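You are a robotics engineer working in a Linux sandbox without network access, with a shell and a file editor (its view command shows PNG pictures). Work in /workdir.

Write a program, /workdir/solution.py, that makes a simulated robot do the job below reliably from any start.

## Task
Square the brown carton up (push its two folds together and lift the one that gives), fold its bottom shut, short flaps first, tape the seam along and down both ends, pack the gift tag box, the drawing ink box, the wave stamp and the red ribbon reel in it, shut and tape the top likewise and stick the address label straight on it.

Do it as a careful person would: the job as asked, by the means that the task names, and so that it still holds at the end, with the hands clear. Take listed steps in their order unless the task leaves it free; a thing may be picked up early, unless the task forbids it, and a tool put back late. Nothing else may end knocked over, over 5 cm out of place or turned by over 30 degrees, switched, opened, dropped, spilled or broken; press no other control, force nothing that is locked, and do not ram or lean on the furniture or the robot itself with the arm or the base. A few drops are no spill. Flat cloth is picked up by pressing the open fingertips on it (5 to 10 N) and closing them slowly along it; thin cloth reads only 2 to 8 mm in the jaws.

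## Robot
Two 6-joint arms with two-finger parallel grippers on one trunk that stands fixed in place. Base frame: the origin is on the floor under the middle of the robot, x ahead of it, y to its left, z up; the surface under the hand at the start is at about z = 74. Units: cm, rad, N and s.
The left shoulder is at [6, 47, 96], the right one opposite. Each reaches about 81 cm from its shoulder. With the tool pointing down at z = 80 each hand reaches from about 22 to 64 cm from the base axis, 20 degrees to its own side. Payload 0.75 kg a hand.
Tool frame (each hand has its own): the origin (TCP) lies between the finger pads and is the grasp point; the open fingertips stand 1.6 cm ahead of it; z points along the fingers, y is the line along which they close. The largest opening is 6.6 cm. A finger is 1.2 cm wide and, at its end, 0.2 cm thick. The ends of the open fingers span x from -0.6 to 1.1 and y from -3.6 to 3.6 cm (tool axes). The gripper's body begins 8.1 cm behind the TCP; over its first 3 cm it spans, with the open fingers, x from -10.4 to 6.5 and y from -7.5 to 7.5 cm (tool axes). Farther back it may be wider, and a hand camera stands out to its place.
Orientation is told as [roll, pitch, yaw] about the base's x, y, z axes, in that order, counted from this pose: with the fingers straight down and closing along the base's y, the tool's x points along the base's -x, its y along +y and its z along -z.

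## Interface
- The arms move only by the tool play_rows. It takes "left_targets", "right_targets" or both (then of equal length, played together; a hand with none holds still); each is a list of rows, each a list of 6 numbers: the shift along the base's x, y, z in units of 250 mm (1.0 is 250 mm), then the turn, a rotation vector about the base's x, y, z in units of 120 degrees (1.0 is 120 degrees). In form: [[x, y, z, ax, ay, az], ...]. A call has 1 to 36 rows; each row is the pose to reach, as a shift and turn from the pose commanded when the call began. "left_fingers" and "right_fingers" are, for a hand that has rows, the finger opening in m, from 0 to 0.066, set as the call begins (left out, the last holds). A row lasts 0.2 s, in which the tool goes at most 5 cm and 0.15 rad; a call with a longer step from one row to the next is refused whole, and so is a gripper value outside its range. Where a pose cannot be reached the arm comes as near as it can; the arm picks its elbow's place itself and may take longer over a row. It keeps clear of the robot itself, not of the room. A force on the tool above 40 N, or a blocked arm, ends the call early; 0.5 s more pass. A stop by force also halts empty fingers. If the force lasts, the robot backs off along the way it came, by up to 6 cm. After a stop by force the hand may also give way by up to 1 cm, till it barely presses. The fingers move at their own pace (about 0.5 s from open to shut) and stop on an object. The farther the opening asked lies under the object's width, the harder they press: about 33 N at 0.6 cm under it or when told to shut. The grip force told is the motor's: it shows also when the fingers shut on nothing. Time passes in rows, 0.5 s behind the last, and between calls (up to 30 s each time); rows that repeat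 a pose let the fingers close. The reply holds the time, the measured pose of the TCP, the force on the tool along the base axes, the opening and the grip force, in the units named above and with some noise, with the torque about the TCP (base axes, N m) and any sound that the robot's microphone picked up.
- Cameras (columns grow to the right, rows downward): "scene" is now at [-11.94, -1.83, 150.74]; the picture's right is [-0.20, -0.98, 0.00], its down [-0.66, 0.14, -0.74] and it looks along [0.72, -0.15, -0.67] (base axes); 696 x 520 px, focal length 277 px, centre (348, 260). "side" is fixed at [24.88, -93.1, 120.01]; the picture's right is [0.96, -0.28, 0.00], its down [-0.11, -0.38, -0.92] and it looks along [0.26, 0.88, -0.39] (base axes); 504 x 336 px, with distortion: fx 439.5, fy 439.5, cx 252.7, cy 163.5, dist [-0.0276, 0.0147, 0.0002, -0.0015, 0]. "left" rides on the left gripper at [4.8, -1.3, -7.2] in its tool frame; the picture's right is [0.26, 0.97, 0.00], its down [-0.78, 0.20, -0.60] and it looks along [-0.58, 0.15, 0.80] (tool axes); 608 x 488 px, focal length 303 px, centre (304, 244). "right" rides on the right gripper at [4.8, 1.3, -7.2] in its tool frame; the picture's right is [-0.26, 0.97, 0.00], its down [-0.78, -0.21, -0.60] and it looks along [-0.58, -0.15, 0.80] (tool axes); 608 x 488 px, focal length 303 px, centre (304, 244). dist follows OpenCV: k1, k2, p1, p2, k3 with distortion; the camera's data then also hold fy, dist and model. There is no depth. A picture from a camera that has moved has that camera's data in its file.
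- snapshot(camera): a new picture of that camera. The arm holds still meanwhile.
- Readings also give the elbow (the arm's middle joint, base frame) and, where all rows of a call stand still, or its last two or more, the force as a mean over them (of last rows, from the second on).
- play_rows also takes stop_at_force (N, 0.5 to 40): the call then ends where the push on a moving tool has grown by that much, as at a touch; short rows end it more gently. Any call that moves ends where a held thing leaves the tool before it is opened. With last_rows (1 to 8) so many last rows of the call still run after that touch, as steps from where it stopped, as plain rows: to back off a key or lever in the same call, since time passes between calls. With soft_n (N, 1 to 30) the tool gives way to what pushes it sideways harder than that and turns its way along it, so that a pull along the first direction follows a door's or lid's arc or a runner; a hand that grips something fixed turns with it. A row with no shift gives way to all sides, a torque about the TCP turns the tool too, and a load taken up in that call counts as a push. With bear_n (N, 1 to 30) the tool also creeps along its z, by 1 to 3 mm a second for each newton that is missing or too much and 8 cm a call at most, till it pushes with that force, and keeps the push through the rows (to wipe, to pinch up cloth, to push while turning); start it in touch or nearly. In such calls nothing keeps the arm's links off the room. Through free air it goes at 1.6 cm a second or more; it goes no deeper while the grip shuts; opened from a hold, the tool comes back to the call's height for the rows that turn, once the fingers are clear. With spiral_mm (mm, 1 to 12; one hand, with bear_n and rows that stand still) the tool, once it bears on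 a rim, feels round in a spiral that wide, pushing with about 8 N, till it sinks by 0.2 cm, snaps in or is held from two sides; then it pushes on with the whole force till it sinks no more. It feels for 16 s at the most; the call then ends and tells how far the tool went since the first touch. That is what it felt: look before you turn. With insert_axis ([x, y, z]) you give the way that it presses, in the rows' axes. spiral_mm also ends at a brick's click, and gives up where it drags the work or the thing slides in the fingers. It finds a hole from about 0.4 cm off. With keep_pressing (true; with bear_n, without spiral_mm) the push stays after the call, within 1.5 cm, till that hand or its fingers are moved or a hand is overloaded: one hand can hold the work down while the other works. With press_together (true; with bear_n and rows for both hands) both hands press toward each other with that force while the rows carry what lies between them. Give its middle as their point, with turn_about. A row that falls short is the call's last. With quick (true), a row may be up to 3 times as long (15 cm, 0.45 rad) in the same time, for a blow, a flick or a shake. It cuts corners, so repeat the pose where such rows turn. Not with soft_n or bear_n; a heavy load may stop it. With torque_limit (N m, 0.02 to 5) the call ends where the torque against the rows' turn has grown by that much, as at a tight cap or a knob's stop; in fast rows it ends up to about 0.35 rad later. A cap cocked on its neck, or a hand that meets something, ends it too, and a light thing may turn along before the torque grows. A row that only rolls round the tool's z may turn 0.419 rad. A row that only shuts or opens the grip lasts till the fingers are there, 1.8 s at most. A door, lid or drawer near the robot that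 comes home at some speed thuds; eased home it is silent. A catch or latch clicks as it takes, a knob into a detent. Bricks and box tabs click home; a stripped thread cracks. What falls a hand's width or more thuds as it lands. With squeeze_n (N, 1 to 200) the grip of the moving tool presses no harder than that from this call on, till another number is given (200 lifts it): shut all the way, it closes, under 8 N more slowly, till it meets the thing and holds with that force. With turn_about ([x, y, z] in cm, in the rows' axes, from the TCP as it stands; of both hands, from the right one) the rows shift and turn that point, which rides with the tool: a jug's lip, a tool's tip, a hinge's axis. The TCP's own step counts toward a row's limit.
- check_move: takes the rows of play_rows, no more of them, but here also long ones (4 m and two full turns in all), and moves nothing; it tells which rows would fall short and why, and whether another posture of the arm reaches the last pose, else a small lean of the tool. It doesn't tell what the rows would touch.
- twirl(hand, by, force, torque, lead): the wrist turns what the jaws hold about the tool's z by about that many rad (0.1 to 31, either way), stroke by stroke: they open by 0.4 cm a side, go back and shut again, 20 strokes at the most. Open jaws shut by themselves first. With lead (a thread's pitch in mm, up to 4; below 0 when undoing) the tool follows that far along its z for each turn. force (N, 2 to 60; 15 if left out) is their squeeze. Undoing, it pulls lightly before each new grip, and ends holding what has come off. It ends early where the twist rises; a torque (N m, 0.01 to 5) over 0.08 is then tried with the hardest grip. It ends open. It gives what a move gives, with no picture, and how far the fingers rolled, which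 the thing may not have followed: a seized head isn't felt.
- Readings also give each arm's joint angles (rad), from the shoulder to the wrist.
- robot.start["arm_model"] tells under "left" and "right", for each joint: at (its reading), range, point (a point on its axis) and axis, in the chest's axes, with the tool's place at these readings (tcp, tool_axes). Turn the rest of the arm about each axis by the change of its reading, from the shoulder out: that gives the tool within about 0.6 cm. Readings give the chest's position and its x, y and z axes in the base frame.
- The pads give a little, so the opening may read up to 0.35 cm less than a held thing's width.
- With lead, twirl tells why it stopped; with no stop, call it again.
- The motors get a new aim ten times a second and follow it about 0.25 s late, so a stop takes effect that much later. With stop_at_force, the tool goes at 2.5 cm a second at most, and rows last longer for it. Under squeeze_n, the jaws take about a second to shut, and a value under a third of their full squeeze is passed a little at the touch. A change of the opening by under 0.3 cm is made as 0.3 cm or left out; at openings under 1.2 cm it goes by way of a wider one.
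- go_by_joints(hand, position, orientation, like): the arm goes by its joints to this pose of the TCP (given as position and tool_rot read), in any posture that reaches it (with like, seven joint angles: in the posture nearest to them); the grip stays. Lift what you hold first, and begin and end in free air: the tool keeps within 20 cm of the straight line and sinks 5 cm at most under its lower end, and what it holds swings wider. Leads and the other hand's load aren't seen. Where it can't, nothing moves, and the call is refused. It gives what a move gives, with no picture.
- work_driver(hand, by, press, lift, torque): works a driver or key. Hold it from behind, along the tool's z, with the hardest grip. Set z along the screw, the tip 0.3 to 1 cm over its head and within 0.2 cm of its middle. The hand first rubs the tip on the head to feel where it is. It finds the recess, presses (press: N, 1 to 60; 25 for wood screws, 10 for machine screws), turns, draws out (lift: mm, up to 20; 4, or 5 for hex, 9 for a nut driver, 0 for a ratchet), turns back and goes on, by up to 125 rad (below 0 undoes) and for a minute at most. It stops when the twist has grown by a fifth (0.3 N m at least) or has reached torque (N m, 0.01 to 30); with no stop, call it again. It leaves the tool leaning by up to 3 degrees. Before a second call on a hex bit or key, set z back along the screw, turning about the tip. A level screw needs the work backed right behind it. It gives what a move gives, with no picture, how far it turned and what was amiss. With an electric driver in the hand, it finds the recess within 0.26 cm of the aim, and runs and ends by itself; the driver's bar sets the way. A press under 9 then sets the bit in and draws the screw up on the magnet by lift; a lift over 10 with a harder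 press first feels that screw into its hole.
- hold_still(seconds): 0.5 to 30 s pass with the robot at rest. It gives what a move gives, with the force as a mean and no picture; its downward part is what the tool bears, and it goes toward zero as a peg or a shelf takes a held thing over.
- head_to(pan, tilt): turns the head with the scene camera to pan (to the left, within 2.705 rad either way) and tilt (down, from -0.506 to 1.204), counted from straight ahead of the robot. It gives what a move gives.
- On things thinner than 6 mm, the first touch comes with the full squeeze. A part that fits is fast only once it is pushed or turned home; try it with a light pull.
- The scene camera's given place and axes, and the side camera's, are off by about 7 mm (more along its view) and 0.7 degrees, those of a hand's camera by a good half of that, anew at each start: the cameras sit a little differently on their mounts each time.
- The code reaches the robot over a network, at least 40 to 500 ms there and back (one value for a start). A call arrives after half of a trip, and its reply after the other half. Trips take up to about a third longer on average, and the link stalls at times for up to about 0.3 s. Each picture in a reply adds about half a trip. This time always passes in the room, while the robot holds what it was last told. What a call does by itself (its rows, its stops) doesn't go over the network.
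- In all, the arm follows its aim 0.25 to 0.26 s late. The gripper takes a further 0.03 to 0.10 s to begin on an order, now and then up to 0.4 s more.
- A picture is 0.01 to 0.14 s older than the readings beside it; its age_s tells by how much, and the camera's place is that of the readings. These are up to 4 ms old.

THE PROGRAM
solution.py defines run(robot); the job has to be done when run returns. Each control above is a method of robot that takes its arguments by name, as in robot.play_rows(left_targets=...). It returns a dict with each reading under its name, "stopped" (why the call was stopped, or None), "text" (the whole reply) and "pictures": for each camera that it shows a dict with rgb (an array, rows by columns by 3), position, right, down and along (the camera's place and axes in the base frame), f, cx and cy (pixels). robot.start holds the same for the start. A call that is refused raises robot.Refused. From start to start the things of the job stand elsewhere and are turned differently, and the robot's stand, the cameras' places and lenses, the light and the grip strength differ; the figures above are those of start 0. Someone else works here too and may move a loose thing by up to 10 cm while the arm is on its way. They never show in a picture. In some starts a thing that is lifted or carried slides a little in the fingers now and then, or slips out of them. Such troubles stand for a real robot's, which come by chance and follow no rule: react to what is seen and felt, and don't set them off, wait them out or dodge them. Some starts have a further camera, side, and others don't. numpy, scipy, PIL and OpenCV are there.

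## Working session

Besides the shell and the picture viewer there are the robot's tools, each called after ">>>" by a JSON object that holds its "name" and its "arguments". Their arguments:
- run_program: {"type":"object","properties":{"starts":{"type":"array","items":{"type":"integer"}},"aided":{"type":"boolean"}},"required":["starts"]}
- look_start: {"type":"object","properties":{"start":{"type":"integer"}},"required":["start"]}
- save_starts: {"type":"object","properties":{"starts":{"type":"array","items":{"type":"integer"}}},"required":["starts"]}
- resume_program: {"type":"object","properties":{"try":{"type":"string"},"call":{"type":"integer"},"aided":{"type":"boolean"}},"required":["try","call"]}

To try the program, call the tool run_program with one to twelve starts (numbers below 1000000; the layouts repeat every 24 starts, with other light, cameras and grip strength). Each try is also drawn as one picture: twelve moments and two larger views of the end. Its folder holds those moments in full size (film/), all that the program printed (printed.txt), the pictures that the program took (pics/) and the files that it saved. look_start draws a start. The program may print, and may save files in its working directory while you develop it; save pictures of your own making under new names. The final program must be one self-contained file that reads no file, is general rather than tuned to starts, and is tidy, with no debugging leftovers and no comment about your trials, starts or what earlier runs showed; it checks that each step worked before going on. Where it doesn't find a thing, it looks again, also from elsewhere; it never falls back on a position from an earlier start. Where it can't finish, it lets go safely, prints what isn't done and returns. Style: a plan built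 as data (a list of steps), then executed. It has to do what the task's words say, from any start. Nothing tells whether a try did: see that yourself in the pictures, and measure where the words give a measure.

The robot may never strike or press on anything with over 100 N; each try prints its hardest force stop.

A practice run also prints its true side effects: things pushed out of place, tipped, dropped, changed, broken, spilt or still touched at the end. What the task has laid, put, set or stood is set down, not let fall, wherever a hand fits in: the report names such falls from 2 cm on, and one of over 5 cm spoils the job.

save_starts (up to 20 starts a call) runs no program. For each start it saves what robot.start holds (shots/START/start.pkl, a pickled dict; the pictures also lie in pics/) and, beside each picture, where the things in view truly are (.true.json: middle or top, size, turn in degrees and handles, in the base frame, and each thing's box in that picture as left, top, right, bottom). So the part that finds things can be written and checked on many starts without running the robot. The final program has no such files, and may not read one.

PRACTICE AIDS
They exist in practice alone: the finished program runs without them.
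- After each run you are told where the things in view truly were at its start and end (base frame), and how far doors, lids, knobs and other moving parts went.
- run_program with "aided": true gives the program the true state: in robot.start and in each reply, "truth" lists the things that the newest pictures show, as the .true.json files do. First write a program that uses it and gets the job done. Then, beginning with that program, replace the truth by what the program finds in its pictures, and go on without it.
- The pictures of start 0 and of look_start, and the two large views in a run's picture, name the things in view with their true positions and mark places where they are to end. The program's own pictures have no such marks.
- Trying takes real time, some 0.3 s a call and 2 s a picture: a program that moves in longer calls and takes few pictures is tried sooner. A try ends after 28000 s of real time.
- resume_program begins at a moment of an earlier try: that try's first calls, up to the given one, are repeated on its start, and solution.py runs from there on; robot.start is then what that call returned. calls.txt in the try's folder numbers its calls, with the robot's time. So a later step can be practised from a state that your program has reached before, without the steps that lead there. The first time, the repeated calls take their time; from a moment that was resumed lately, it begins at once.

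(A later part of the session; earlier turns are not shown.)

View /workdir/tmp/m.png

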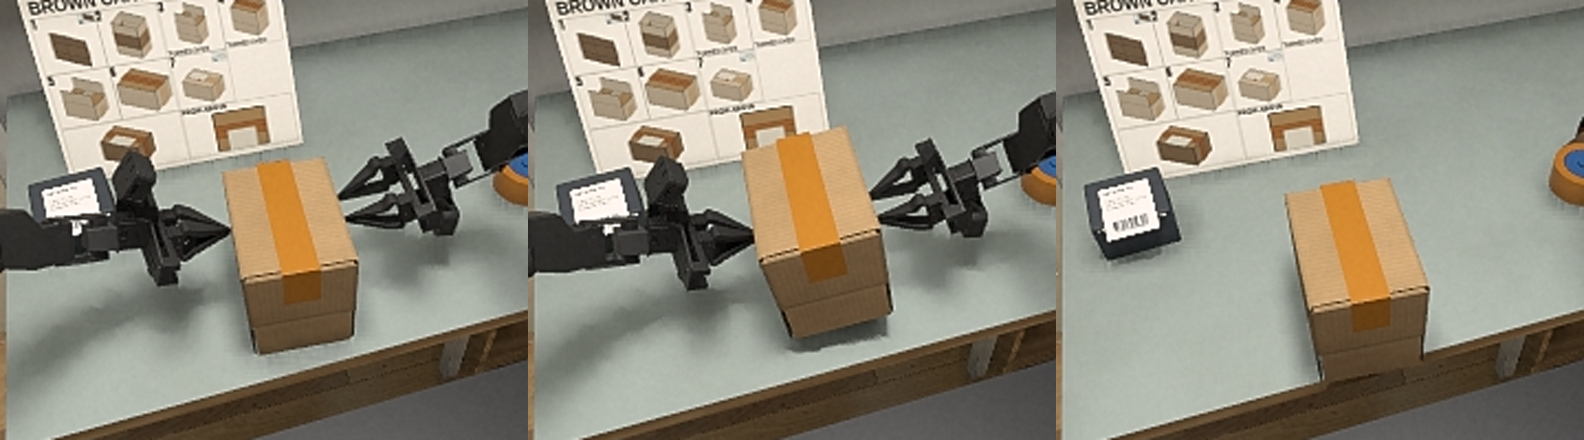

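```bash
cd /workdir; wc -l src/*.py; cat b.sh; cat src/h_tape.py
```

```text
   131 src/a_geometry.py
   352 src/b_arms.py
   287 src/c_vision.py
   105 src/d_things.py
   185 src/e_job.py
   375 src/f_handling.py
   524 src/g_carton.py
   567 src/h_tape.py
   100 src/z_plan.py
  2626 total
#!/bin/bash
# b.sh            final build;   b.sh 'python config'   dev build
cd /workdir
cat src/*.py > solution.py
if [ $# -gt 0 ]; then cat dev/harness.py >> solution.py; for a in "$@"; do if [ -f "$a" ]; then cat "$a" >> solution.py; else echo "$a" >> solution.py; fi; done; else python3 dev/strip.py; fi
python3 -c "exec(compile(open('/workdir/solution.py').read(),'solution.py','exec'))" && wc -l solution.py


# ---------------------------------------------------------------- taping

ROLLER = vec(23.5, -3.2, 0)
ROLL, TAPE_WIDTH = vec(12.45, 2.7, 0), 4.8
# The roller's way, counted from the middle of the carton's top: (along, up, lean of the gun, push along, push up).
TO_FAR_END = [(15, -3, 4, 0, 0), (14.5, -6, 0, 0, 0)]
UP_FAR_END = [(11.6, -6, 0, -6, 0), (11.6, -4, 3, -6, 0), (11.6, -2, 6, -6, 0)]
OVER_FAR_EDGE = [(11.6, 0, 9, -5, 0), (11.7, 2, 12, 0, 0), (8.8, 2, 17, 0, 0)]
ONTO_TOP = [(8.4, 1.3, 18, 0, -6), (7, 1.3, 21, 0, -9), (5.3, 1.3, 24, 0, -9)]
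ALONG_TOP = [(2, 1.3, 30, 0, -9), (-1.5, 1.3, 36, 0, -9), (-5, 1.3, 42, 0, -9), (-7.5, 1.3, 45, 0, -9)]
TO_NEAR_EDGE = [(-9, 1.3, 47, 0, -9), (-10.3, 1.3, 48, 0, -9)]
OVER_NEAR_EDGE = [(-12.8, 0.8, 51, 0, 0), (-12.9, -0.5, 53, 0, 0)]
ONTO_NEAR_END = [(-11.6, -0.5, 55, 5.5, 0), (-11.6, -1.6, 57, 5.5, 0), (-11.6, -3, 59, 5.5, 0)]
DOWN_NEAR_END = [(-11.6, -4.4, 61, 5.5, 0), (-11.6, -5.8, 61, 5.5, 0)]
CUT = [(-11.6, -5.8, 46, 4, 0), (-11.6, -5.8, 36, 4, 0), (-11.8, -5.8, 30, 4, 0), (-12, -5.8, 24, 5, 0)]
# Behind the near end, the scene camera takes the gun to be this much farther to the right than it is.
NEAR_END_PARALLAX = 0.9
TOP_SPOTS = [(along, 0) for along in np.linspace(-9, 8, 10)]


def roller_at(box, along, up):
    return box.top + box.along * along + UP * up


def gun_at(job, along, up, lean, across=0.0, twist=0.0):
    """The tool pose that puts the gun's roller there."""
    box = job.box
    x, y = box.along * sind(lean) - UP * cosd(lean), box.along * cosd(lean) + UP * sind(lean)
    axes = yawed(twist) @ np.column_stack([x, y, np.cross(x, y)])
    return roller_at(box, along, up) + box.across * across + axes @ (job.gun_hold[0] - ROLLER), axes @ job.gun_hold[1]


def gun_axes(job):
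    return job.right.pose[1] @ job.gun_hold[1].T


def on_gun(job, points):
    """Where points of the held gun are."""
    return job.right.pose[0] + (points - job.gun_hold[0]) @ gun_axes(job).T


def sight_gun(job, shift_spread, bank_spread):
    """See how far the hand is off to the side and how far the gun has turned in it; returns how many of its parts were seen."""
    picture, axes = job.look(), gun_axes(job)
    view = (picture.eye - on_gun(job, ROLL)) @ axes
    facing = [level(heading_of(view) + turn) for turn in range(-60, 61, 15)]
    parts = [('tape', TAPE_WIDTH, [ROLL + way * 5.3 for way in facing])]
    if abs(view[0]) < 1.8 * abs(view[1]):
        parts += [('tape', TAPE_WIDTH, [ROLLER + way * 1.2 for way in facing]),
                  ('blue', 2.8 + 2.1 * abs(view[2] / view[1]), [vec(x, 0, 0) for x in np.arange(-4.5, 2)])]
    rows = []
    for paint, width, points in parts:
        seen = [(point[0], offset) for point in points
                if (offset := band_offset(picture, paint, on_gun(job, point), axes[:, 2], width)) is not None and abs(offset) < 5 * shift_spread]
        if seen:
            x, offset = np.median(seen, 0)
            rows.append((1, math.radians(x - job.gun_hold[0][0]), offset))
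            log('    part', paint, x, len(seen), offset)
    table = np.array(rows + [(0.3 / shift_spread, 0, 0), (0, 0.3 / bank_spread, 0)])
    shift, bank = np.linalg.lstsq(table[:, :2], table[:, 2], rcond=None)[0]
    job.right.seen_off(axes[:, 2] * shift)
    job.gun_hold = job.gun_hold[0], rot_y(math.radians(bank)) @ job.gun_hold[1]
    tg(shift, bank)
    return len(rows)


def roll_tape(job, stages, feel=False, firmness=1.0):
    """Lead the roller along its way, in the middle by sight; returns how far off it ends.
    feel: the card is taken to be where the roller comes to bear.  firmness: a factor on the push along the carton."""
    box, arm = job.box, job.right
    for along, up, lean, push_along, push_up in stages:
        # A push along the carton twists the gun in a loose grip; the hand turns against that.
        aside, twist = -NEAR_END_PARALLAX * (along < -11), 2 * push_along * firmness * looseness(arm) ** 2
        job.move({'right': gun_at(job, along, up, lean, aside, twist)}, speed=3.5, spin=0.3, hold=1,
                 push={'right': box.along * push_along * firmness + UP * (push_up + GUN_WEIGHT)})
        log('stage', along, up, lean, 'w', arm.width, len(job.heard))
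        sight_gun(job, 0.3, 1.5)
        off = on_gun(job, ROLLER) - roller_at(box, along, up) - box.across * aside
        for way, push in ((box.across, 0), (box.along, push_along), (UP, push_up)):
            if not push:
                arm.trim = arm.trim - way * 0.6 * np.clip(off @ way, -1, 1)
            elif feel:
                arm.seen_off(-way * 0.7 * np.clip(off @ way, -1.2, 1.2))
    return off


def looks_raised(picture, box, flap, margin):
    """Does a long flap look more as if it were half open than shut?"""
    which = np.arange(4) == flap
    half_open, shut = (refine(picture, box_shape(box.middle[2]), vec(*box.middle[:2], box.heading, box.skew, *np.where(which, fold, 90)),
                              (1, 1, 3, 3, *which * 10)) for fold in (52, 90))
    log('raised?', flap, half_open.values[4 + flap], half_open.edges * 100, shut.edges * 100)
    return half_open.values[4 + flap] < 70 and half_open.edges > shut.edges + margin


def hold_flaps(job):
    """Press both long flaps down with the open left hand; where it misses one, again and more to that side."""
    aside = 0.0
    for margin in (0.05, 0.07, 0.09, 0.11):
        box, floor = job.box, job.floor
        pose = tip_at(box.top - box.along * 4 + box.across * aside, aim(box.heading - 28, 45))
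        job.travel({'left': [shifted(pose, UP * 7), pose]}, floor, {'left': WIDEST})
        job.settle('left')
        job.move({'left': shifted(pose, UP * 1.5)}, speed=5, push={'left': -UP * 7})
        job.move({'left': pose}, speed=3, hold=3, push={'left': -UP * 12})
        height = job.left.pose[0][2] - pose[0][2]
        log('held', height, job.left.force)
        if height > 1.6:
            raise Trouble('the flaps do not lie flat')
        job.left.seen_off(-UP * height)
        box.folds[:] = 90
        box, picture = find_box(job, park=()), job.look()
        raised = [flap for flap in (0, 1) if looks_raised(picture, box, flap, margin)]
        if not raised:
            return
        aside += 1.3 * ((0 in raised) - (1 in raised))
        job.floor = floor
        job.shift('left', UP * 7, speed=8, push={'left': NONE})
    raise Trouble('a long flap is not held down')


def hold_at(job, along, across):
    """Shift the left hand to press elsewhere on the top."""
    box = job.box
    pose = job.left.within_reach(tip_at(box.top + box.along * along + box.across * across, aim(box.heading - 65, 55)))
    job.shift('left', UP * 2.5, speed=8, push={'left': NONE})
    job.move({'left': shifted(pose, UP * 2.5)}, fingers={'left': 0})
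    job.settle('left')
    job.press({'left': pose}, 13)


def looseness(arm):
    """How much more the gun gives way in this grip than in the hardest one."""
    return 33 / np.clip(arm.squeeze, 18, 33) - 1


def pays_out(job, stage, firmness):
    """Lead the roller on; True if the roll is heard paying out meanwhile."""
    job.heard = []
    roll_tape(job, [stage], firmness=firmness)
    return 'rip' in job.heard


def start_tape(job):
    """Set the tape's end on the far end wall and roll up it, more firmly each time, till the tape pays out all the way."""
    arm = job.right
    sightings = 0
    for spread in ((1.5, 5), (1, 4), (0.7, 3), (0.5, 2)):
        job.move({'right': gun_at(job, 15, 2, 12)}, speed=10)
        job.settle('right')
        sightings += sight_gun(job, *spread) > 1
        if sightings == 2:
            break
    else:
        raise Trouble('the tape gun is not to be seen in the hand')
    arm.bearing = (ROLLER - job.gun_hold[0]) @ job.gun_hold[1]
    for firmness in np.minimum(1.3 * looseness(arm) + vec(1.1, 1.5, 1.8), (1.6, 1.8, 1.8)):
        log('firmness', firmness, arm.squeeze)
        roll_tape(job, TO_FAR_END + UP_FAR_END[:1], firmness=firmness)
        if all([pays_out(job, stage, firmness) for stage in UP_FAR_END[1:]]):
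            return firmness
    raise Trouble('the tape does not stick')


def cross_far_edge(job, firmness):
    """Lift the roller onto the top; higher, if it stays behind the edge."""
    for _ in range(3):
        if roll_tape(job, OVER_FAR_EDGE, firmness=firmness) @ job.box.along < 1.5:
            return
        job.right.trim = NONE
        job.right.seen_off(-UP)
    raise Trouble('the roller does not come over the edge')


def cross_near_edge(job, firmness):
    """Set the roller on the near end just below the top: lower, if it catches on the edge; higher, if the roll is not heard paying out."""
    arm, inward = job.right, UP + job.box.along
    roll_tape(job, TO_NEAR_EDGE)
    arm.seen_off(-inward * 0.9 * looseness(arm))
    roll_tape(job, OVER_NEAR_EDGE)
    for _ in range(3):
        job.heard = []
        if roll_tape(job, ONTO_NEAR_END[:2], True, firmness) @ UP > 1.3:
            arm.trim = NONE
            arm.seen_off(inward * 0.6)
            roll_tape(job, OVER_NEAR_EDGE[1:])
            continue
        roll_tape(job, ONTO_NEAR_END[2:], True, firmness)
        if 'rip' in job.heard:
            return
        arm.seen_off(-UP * 0.8)


def cut_tape(job):
    """Lean the gun's blade into the tape till it is heard to part."""
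    job.heard = []
    roll_tape(job, CUT[:-1])
    if 'snap' not in job.heard:
        roll_tape(job, CUT[-1:])
    job.move({'right': gun_at(job, -16.5, -5, 36, -NEAR_END_PARALLAX)}, speed=5, push={'right': UP * GUN_WEIGHT})
    job.right.bearing = NONE
    job.shift('right', UP * 12, speed=10)


def get_ready_to_tape(job):
    """Have the gun freshly gripped, and the carton where the gun reaches round its far end."""
    if job.gun is None or norm((job.gun - gun_park(job))[:2]) > 3:
        park_gun(job)
    for force, reach in ((4, 57), (7, 57), (9, 57.5), (12, 58), (12, 58.5)):
        find_box(job)
        if is_placed(job, -9, -29, 4.5):
            take_gun(job)
            log('span', job.right.span(gun_at(job, *TO_FAR_END[0][:3])))
            if job.right.span(gun_at(job, *TO_FAR_END[0][:3])) < reach:
                return
        if job.right.load is not None:
            park_gun(job)
            find_box(job)
        slide(job, -10, -29, force)
    raise Trouble('the carton does not come into place')


def tape_seam(job):
    get_ready_to_tape(job)
    stages = (TO_FAR_END + UP_FAR_END + OVER_FAR_EDGE + ONTO_TOP + ALONG_TOP
              + TO_NEAR_EDGE + OVER_NEAR_EDGE + ONTO_NEAR_END + DOWN_NEAR_END + CUT)
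    job.travel({'right': [gun_at(job, 15, 0, 10, -16), gun_at(job, 15, 2, 12)] + [gun_at(job, *stage[:3]) for stage in stages]},
               LOW_FLOOR, push={'right': UP * GUN_WEIGHT})
    hold_flaps(job)
    cross_far_edge(job, start_tape(job))
    roll_tape(job, ONTO_TOP, feel=True)
    hold_at(job, 0, 5.2)
    roll_tape(job, ALONG_TOP, feel=True)
    hold_at(job, 1.7, 1.2)
    job.stay(['left'], 2, push={'left': -job.box.along * 3 - UP * 14})
    firmness = 1 + 0.5 * looseness(job.right)
    cross_near_edge(job, firmness)
    roll_tape(job, DOWN_NEAR_END, True, firmness)
    cut_tape(job)
    job.stay(['left'], 2, push={'left': NONE})
    job.shift('left', UP * 3, speed=8)
    job.park('left')


def seam_hues(picture, box, spots):
    """For each spot (along, up) of the carton's middle line, the hues to its one side, on it and to its other side."""
    offsets = np.add.outer((-5, 0, 5), np.linspace(-0.7, 0.7, 5))[..., None] * box.across
    return np.array([sample(picture.hue, picture.project(roller_at(box, *spot) + offsets)).mean(1) for spot in spots])


def bare_spots(picture, box, spots):
    """Those spots that are not yellower than the card to both sides."""
    blues = seam_hues(picture, box, spots)[..., 1]
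    log('blues', *[round(100 * (middle - min(left, right))) for left, middle, right in blues])
    return [spot for spot, (left, middle, right) in zip(spots, blues) if middle > min(left, right) - 0.12]


def far_end_redness(job):
    """How much redder than the card beside it the middle of the far end is, as the right hand's camera sees it."""
    box = job.box
    lookouts = {(along, across): [(roller_at(box, along, 5) + box.across * across, aim(box.heading + turn, tilt))]
                for along, across, turn, tilt in ((16, -8, 140, 25), (15, -10, 130, 28), (14, -12, 120, 32))}
    job.travel({'right': lookouts[easiest(job.right, lookouts)]}, job.floor, {'right': WIDEST})
    reds = seam_hues(job.look('right'), box, [(LENGTH / 2 + BOARD, up) for up in (-1.5, -2.2, -2.9)])[..., 0]
    log('reds', *[round(100 * (middle - max(left, right)), 1) for left, middle, right in reds])
    return np.mean([middle - max(left, right) for left, middle, right in reds])


def check_tape(job, put_away):
    """The tape has to lie along the seam and reach down both ends; if it does not, tape once more."""
    for depth, redness in ((5.0, 0.02), (3.2, 0.01), (3.2, 0.0)):
        box, picture = find_box(job), job.look()
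        near_end = [(-LENGTH / 2 - BOARD, -depth + above) for above in (0, 0.7, 1.5)]
        if all(len(bare_spots(picture, box, spots)) <= 1 for spots in (TOP_SPOTS, near_end)) and far_end_redness(job) > redness:
            return
        tape_seam(job)
        put_away(job)
    raise Trouble('the tape did not cover the seam')


# ---------------------------------------------------------------- turning the carton over

PIVOT = 3.4


def by_sides(pivot, heading, turn=0, clear=0.0):
    """Both hands at the carton's long walls, the right one turned so far about the line between them."""
    leftward, half = level(heading + 90), WIDTH / 2 + BOARD + clear
    askew = np.interp(heading, (-29, -8), (1, 0))
    return {'right': tip_at(pivot - leftward * half, aim(heading + 90, 90, 180 - turn) @ rot_y(math.radians(-17 * cosd(turn)))),
            'left': tip_at(pivot + leftward * half, aim(heading - 81 + 24 * askew, 72 - 16 * askew))}


def squeeze(heading, force):
    return {'right': level(heading + 90) * force, 'left': -level(heading + 90) * force}


def take_sides(job, pivot, turn, onward, width, force):
    heading = job.box.heading
    job.travel(each_hand([by_sides(pivot + UP * 5, heading, turn, 5), by_sides(pivot, heading, turn)] + onward), job.floor, {'left': 0, 'right': width})
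    job.move(by_sides(pivot, heading, turn, 3), speed=8)
    job.settle(*HANDS)
    job.move(by_sides(pivot, heading, turn, 0.3), speed=4)
    job.move(by_sides(pivot, heading, turn), hold=4, push=squeeze(heading, force))
    arms('squeezed')


def leave_sides(job, pivot, turn):
    job.move(by_sides(pivot, job.box.heading, turn, 1), hold=2, push=dict.fromkeys(HANDS, NONE))
    job.move(by_sides(pivot + UP * 3, job.box.heading, turn, 5), speed=8)


def slide(job, y, heading, force):
    """Slide the carton between both hands."""
    box = job.box
    shift, turn = at_height(work_spot(job, y) - box.middle, 0), heading - box.heading
    pivot, roll = (box.middle - UP * 2, 0) if box.on_flaps else (box.top - UP * 1.5, 180)
    stages = [(pivot + shift * share, box.heading + turn * share, roll) for share in (1 / 3, 2 / 3, 1)]
    take_sides(job, pivot, roll, [by_sides(*stage) for stage in stages], WIDEST, force)
    for stage in stages:
        job.move(by_sides(*stage), speed=6, push=squeeze(stage[1], force))
    arms('slid')
    box.middle, box.heading = box.middle + shift, heading
    leave_sides(job, pivot + shift, roll)


def slide_box(job, y, heading):
    for force, slack in ((4, 2.5), (7, 2.5), (9, 3.5), (9, 4.5), (12, 4.5), (12, 4.5)):
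        box = find_box(job)
        if norm(work_spot(job, y)[:2] - box.middle[:2]) < slack and abs(heading - box.heading) < 7:
            return
        slide(job, y, heading, force)
    raise Trouble('the carton does not come into place')


def rise_of(job, height):
    """How much higher the carton hangs than it stood, up to about this height."""
    picture, box = job.look(), job.box

    def shape(values):
        return [(paints, part + UP * values[3]) for paints, part in box_shape(box.middle[2])(vec(*values[:3], box.skew, *box.folds))]

    fits = [refine(picture, shape, vec(*box.middle[:2], box.heading, rise), (1, 1, 4, 3)) for rise in np.linspace(0, height, 4)]
    log('risen', *[(round(fit.values[3], 1), round(fit.edges * 100), round(fit.fill * 100)) for fit in fits]); tc()
    return max(fits, key=lambda fit: fit.edges * fit.fill).values[3]


def lift_box(job, height):
    """Take the carton between both hands, near its open end, and lift it; returns the point between the hands."""
    for force in (11, 14, 17):
        slide_box(job, -15, -3)
        box = job.box
        pivot = box.middle - UP * PIVOT
        high = at_height(work_spot(job, -15), pivot[2] + height)
        carry = [by_sides(pivot + UP * height, box.heading)] + [by_sides(high, box.heading, turn) for turn in range(0, 181, 15)]
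        take_sides(job, pivot, 0, carry + [by_sides(at_height(high, ON_BOTTOM + PIVOT), box.heading, 180)], 4, force)
        job.move(carry[0], speed=6)
        if rise_of(job, height) > height / 2:
            job.move(carry[1], speed=6)
            return high
        job.move(by_sides(pivot, box.heading), speed=5)
        leave_sides(job, pivot, 0)
    raise Trouble('the carton slips between the hands')


def turn_over(job):
    """Turn the carton between both hands onto its taped bottom; its weight helps."""
    if job.box.on_flaps:
        high, heading, skew = lift_box(job, 7.3), job.box.heading, job.box.skew
        low = at_height(high, ON_BOTTOM + PIVOT)
        job.move(each_hand([by_sides(high, heading, turn) for turn in range(15, 181, 15)] + [by_sides(low + UP * 3, heading, 180)]), speed=7)
        job.move(by_sides(low - UP * 0.3, heading, 180), speed=4, hold=1)
        job.box, job.floor = Box(at_height(low, ON_BOTTOM), heading, -skew), ON_BOTTOM + 15
        leave_sides(job, low, 180)
    box = find_box(job)
    bottom_up = Box(at_height(box.middle, ON_FLAPS), box.heading, -box.skew, np.full(4, 90.0))
    if len(bare_spots(job.look(), bottom_up, TOP_SPOTS)) < len(TOP_SPOTS) / 3:
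        job.box = bottom_up
        raise Trouble('the carton has not turned over')


# ---------------------------------------------------------------- packing

def spread_flaps(job):
    """Bend the long flaps outward, out of the hand's way."""
    for _ in range(3):
        box = find_box(job)
        if max(box.folds[:2]) < -15:
            return
        outward = {'left': box.across, 'right': -box.across}

        def hands(out, up):
            return {hand: tip_at(box.middle + outward[hand] * ((WIDTH + BOARD) / 2 + out) + UP * (LONG_HINGE + up),
                                 aim(heading_of(-outward[hand]) + 25 * (hand == 'left'), 40)) for hand in HANDS}

        way = [hands(*stage) for stage in ((-2.7, 5.2), (0, 5.2), (2.5, 4.5), (3.7, 3.6), (4.3, 2.9))]
        job.travel(each_hand([hands(-2.7, 10.5)] + way), job.floor, {'left': 0, 'right': 5})
        job.settle(*HANDS)
        job.move(way[0], speed=6)
        job.move(each_hand(way[1:]), speed=4, hold=6, push={hand: outward[hand] * 3 - UP * 2 for hand in HANDS})
        job.move(hands(1, 11), push=dict.fromkeys(HANDS, NONE))
        box.folds[:2] = -28
    raise Trouble('the long flaps do not stay spread')


def lies_inside(job, goods):
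    """Look down into the carton for the paint that tells a thing."""
    box = job.box
    job.travel({'right': (box.top + UP * 12, aim(box.heading + 90, -5))}, job.floor, {'right': WIDEST})
    picture = job.look('right')
    paints = ' '.join(sorted(set(goods.lies[goods.lie][1].split()) - {'card', 'rubber', 'white'}))
    floor = placed(cuboid(np.arange(-9, 9, 0.5), np.arange(-6, 6, 0.5), (goods.size[2],)), vec(*box.middle[:2], box.heading), TABLE + 2 * BOARD)
    log('inside', goods.name, *[(other.name[:4], round(sample(picture.paint(' '.join(sorted(set(other.lies[other.lie][1].split()) - {'card', 'white'}))), picture.project(floor)[None]).sum() / 4, 1)) for other in job.goods], ti(goods.name))
    return sample(picture.paint(paints), picture.project(floor)[None]).sum() / 4 > 1.5


def pack(job, name, along, across, slant, beyond):
    """Set a thing down in the carton.  slant: how far the hand leans toward the end where the thing goes."""
    goods = next(goods for goods in job.goods if goods.name == name)
    box, arm = find_box(job), job.right
    if goods.place is None and lies_inside(job, goods):
        return
    for _ in range(5):
        if pick(job, 'right', goods, tilts=(22,), beyonds=(beyond,)):
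            break
        move_one(job, HANDS, [goods])
    else:
        raise Trouble(f'the right hand cannot get at the {goods.name}')
    axes = about(box.across, -slant) @ aim(heading_of(box.across * across), 22)
    foot = TABLE + 2 * BOARD - (arm.load @ axes[2]).min()

    def pose(share, z):
        return at_height(box.middle, z) + box.along * along * share + box.across * across, axes

    job.travel({'right': [pose(0.7, box.top[2] + 11), pose(1, foot)]}, job.floor)
    job.settle('right')
    check_unmoved(job)
    job.move({'right': pose(0.7, foot + 5)}, speed=8)
    job.settle('right')
    job.move({'right': pose(1, foot + 3.5)}, speed=5)
    check_hold(job, 'right')
    job.lower('right', pose(1, foot - 0.5))
    arms('in', ['right'])
    arm.load, job.held['right'] = None, None
    job.grip('right', min(WIDEST, arm.width + 1.2), 3)
    job.move({'right': [pose(1, arm.goal[0][2] + 2), pose(0.7, arm.goal[0][2] + 5), pose(0.7, box.top[2] + 10)]}, speed=8)
    if not lies_inside(job, goods) and search_goods(job, goods):
        raise Trouble(f'the {goods.name} lies beside the carton')


# ---------------------------------------------------------------- the label

LABEL_ASIDE = 2.4


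def shut_shape(values):
    """The taped carton.  Parameters: x, y, heading, height of its top."""
    a, b = LENGTH / 2 + BOARD, WIDTH / 2 + BOARD
    return [('card tape', placed(cuboid((-a, a), (-b, b), (-2 * HALF_HEIGHT, 0)), values, values[3]))]


def sheet_shape(values):
    """The label in the air.  Parameters: the middle of its near edge, then its heading, slope and bank."""
    axes = Rotation.from_euler('ZYX', values[3:], degrees=True).as_matrix()
    return [('white', values[:3] + cuboid((0, 11.4), (-3.8, 3.8), (0,)) @ axes.T)]


def label_over(box, above, ahead):
    return tip_at(box.top + box.across * LABEL_ASIDE + box.along * (ahead - 4.6) + UP * above, aim(box.heading, 70, -90))


def is_on_feeder(job, picture):
    sheet = placed(cuboid(np.arange(-5, 5.1, 0.5), np.arange(-3, 3.1, 0.5), (0,)), job.label, LABEL_HEIGHT)
    log('white', sample(picture.paint('white'), picture.project(sheet)[None]).mean() * 100, ti('address label'))
    return sample(picture.paint('white'), picture.project(sheet)[None]).mean() > 0.25


def take_label(job):
    """Pinch the label's free edge and peel it off the feeder."""
    arm = job.left
    seen = find_label(job.look(), job.label, 12)
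    job.label = job.label if seen is None else seen
    edge, heading = at_height(job.label, LABEL_HEIGHT) - level(job.label[2]) * 5.7, job.label[2]

    def pose(back, above):
        return edge - level(heading) * (0.4 + back) + UP * (1.1 + above), aim(heading, 70, -90)

    job.travel({'left': [pose(6, 1.4), pose(0, 0), pose(11, 14), label_over(job.box, 10, 1.5)]}, job.floor, {'left': 3})
    for back, above, slack in ((6, 1.4, 2.5), (3, 0, 1)):
        job.move({'left': pose(back, above)}, speed=6)
        job.settle('left')
        fit = refine(job.look('left'), sheet_shape, vec(*edge, heading, 0, 0), (2, 2, 1, 6, 4, 4), slack=slack, on_dark=True)
        log('label', fit.values - vec(*edge, heading, 0, 0), fit.edges, fit.fill, fit.shown, ti('address label'))
        if not fit.good:
            raise Trouble('the label is not to be seen from the hand')
        edge, heading = fit.values[:3], fit.values[3]
    for back, above in ((0, 0), (0.3, 0.3), (0.6, 0.3)):
        job.move({'left': pose(back, above)}, speed=4)
        job.settle('left', within=0.15)
        job.grip('left', 0, 5, squeeze_n=200)
        arms('pinch', ['left'])
        if arm.width < 0.12:
            break
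        job.grip('left', 3)
    else:
        job.move({'left': pose(6, 1.4)}, speed=6)
        raise Trouble('more than the label is in the fingers')
    job.move({'left': [pose(7.4, 5.2), pose(11, 7)]}, speed=4)
    job.move({'left': pose(11, 14)}, speed=6)
    if is_on_feeder(job, job.look('left')):
        raise Trouble('the label is still on the feeder')


def dab(box, along, across):
    return tip_at(box.top + box.along * along + box.across * across, aim(box.heading + 70, 18))


def lay_label(job):
    """Lower the label, far end first, onto the top as the left camera sees it; the right hand holds it while the left one lets go."""
    box = seen = find_box(job, park=('right',))
    job.move({'left': label_over(box, 10, 1.5)}, speed=10)
    job.settle('left')
    fit = refine(job.look('left'), shut_shape, vec(*box.middle[:2], box.heading, box.top[2]), (1.5, 1.5, 4, 1), slack=2.5)
    if fit.edges > 0.5:
        seen = Box(vec(*fit.values[:2], fit.values[3] - HALF_HEIGHT), fit.values[2])
    log('over', seen.middle - box.middle, seen.heading - box.heading, fit.edges, ti('address label'))
    job.move({'left': label_over(seen, 7.5, 1.5)}, speed=5)
    job.settle('left')
    job.move({'left': [label_over(seen, *stage) for stage in ((6, 1.5), (4.5, 1), (3, 0.5), (1.5, 0.1), (0.7, 0))]}, speed=4, hold=1)
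    spot = dab(box, 2, LABEL_ASIDE)
    job.travel({'right': [shifted(spot, UP * 3), spot]}, job.floor + 3, {'right': 0})
    job.settle('right')
    job.press({'right': spot}, 6)
    job.grip('left', 1.2)
    job.move({'left': [label_over(seen, *stage) for stage in ((1, -2), (1.5, -6), (9, -8))]}, speed=4)
    job.shift('right', UP * 3, speed=6, push={'right': NONE})


def label_on_box(job):
    """How far along and across the top the label lies, and how far it is turned."""
    box = find_box(job)
    place = find_label(job.look(), vec(*box.top[:2], box.heading, box.top[2] + 0.1), 8)
    if place is None:
        raise Trouble('the label is not on the carton')
    off = at_height(place - np.append(box.top, 0), 0)
    log('on box', off @ box.along, off @ box.across, wrap(place[2] - box.heading, 180), ti('address label'))
    return off @ box.along, off @ box.across, wrap(place[2] - box.heading, 180)


def press_label(job):
    along, across, _ = label_on_box(job)
    spots = [dab(job.box, along + x, across + y) for x, y in ((-1.5, 0), (-4.4, 0), (-4.4, 2.4), (0, 2.4), (4.4, 2.4), (4.4, -2.4), (0, -2.4), (-4.4, -2.4))]
    job.travel({'right': [shifted(spots[0], UP * 3)] + spots}, job.floor, {'right': 0})
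    job.settle('right')
    job.press({'right': spots[0]}, 6)
    for spot in spots[1:]:
        job.shift('right', UP * 1.8, speed=6, push={'right': NONE})
        job.move({'right': shifted(spot, UP * 1.8)}, speed=8)
        job.move({'right': spot}, speed=4, hold=2, push={'right': -UP * 6})
    job.shift('right', UP * 3, speed=6, push={'right': NONE})


def check_label(job):
    if abs(label_on_box(job)[2]) > 8:
        raise Trouble('the label does not lie straight')
```

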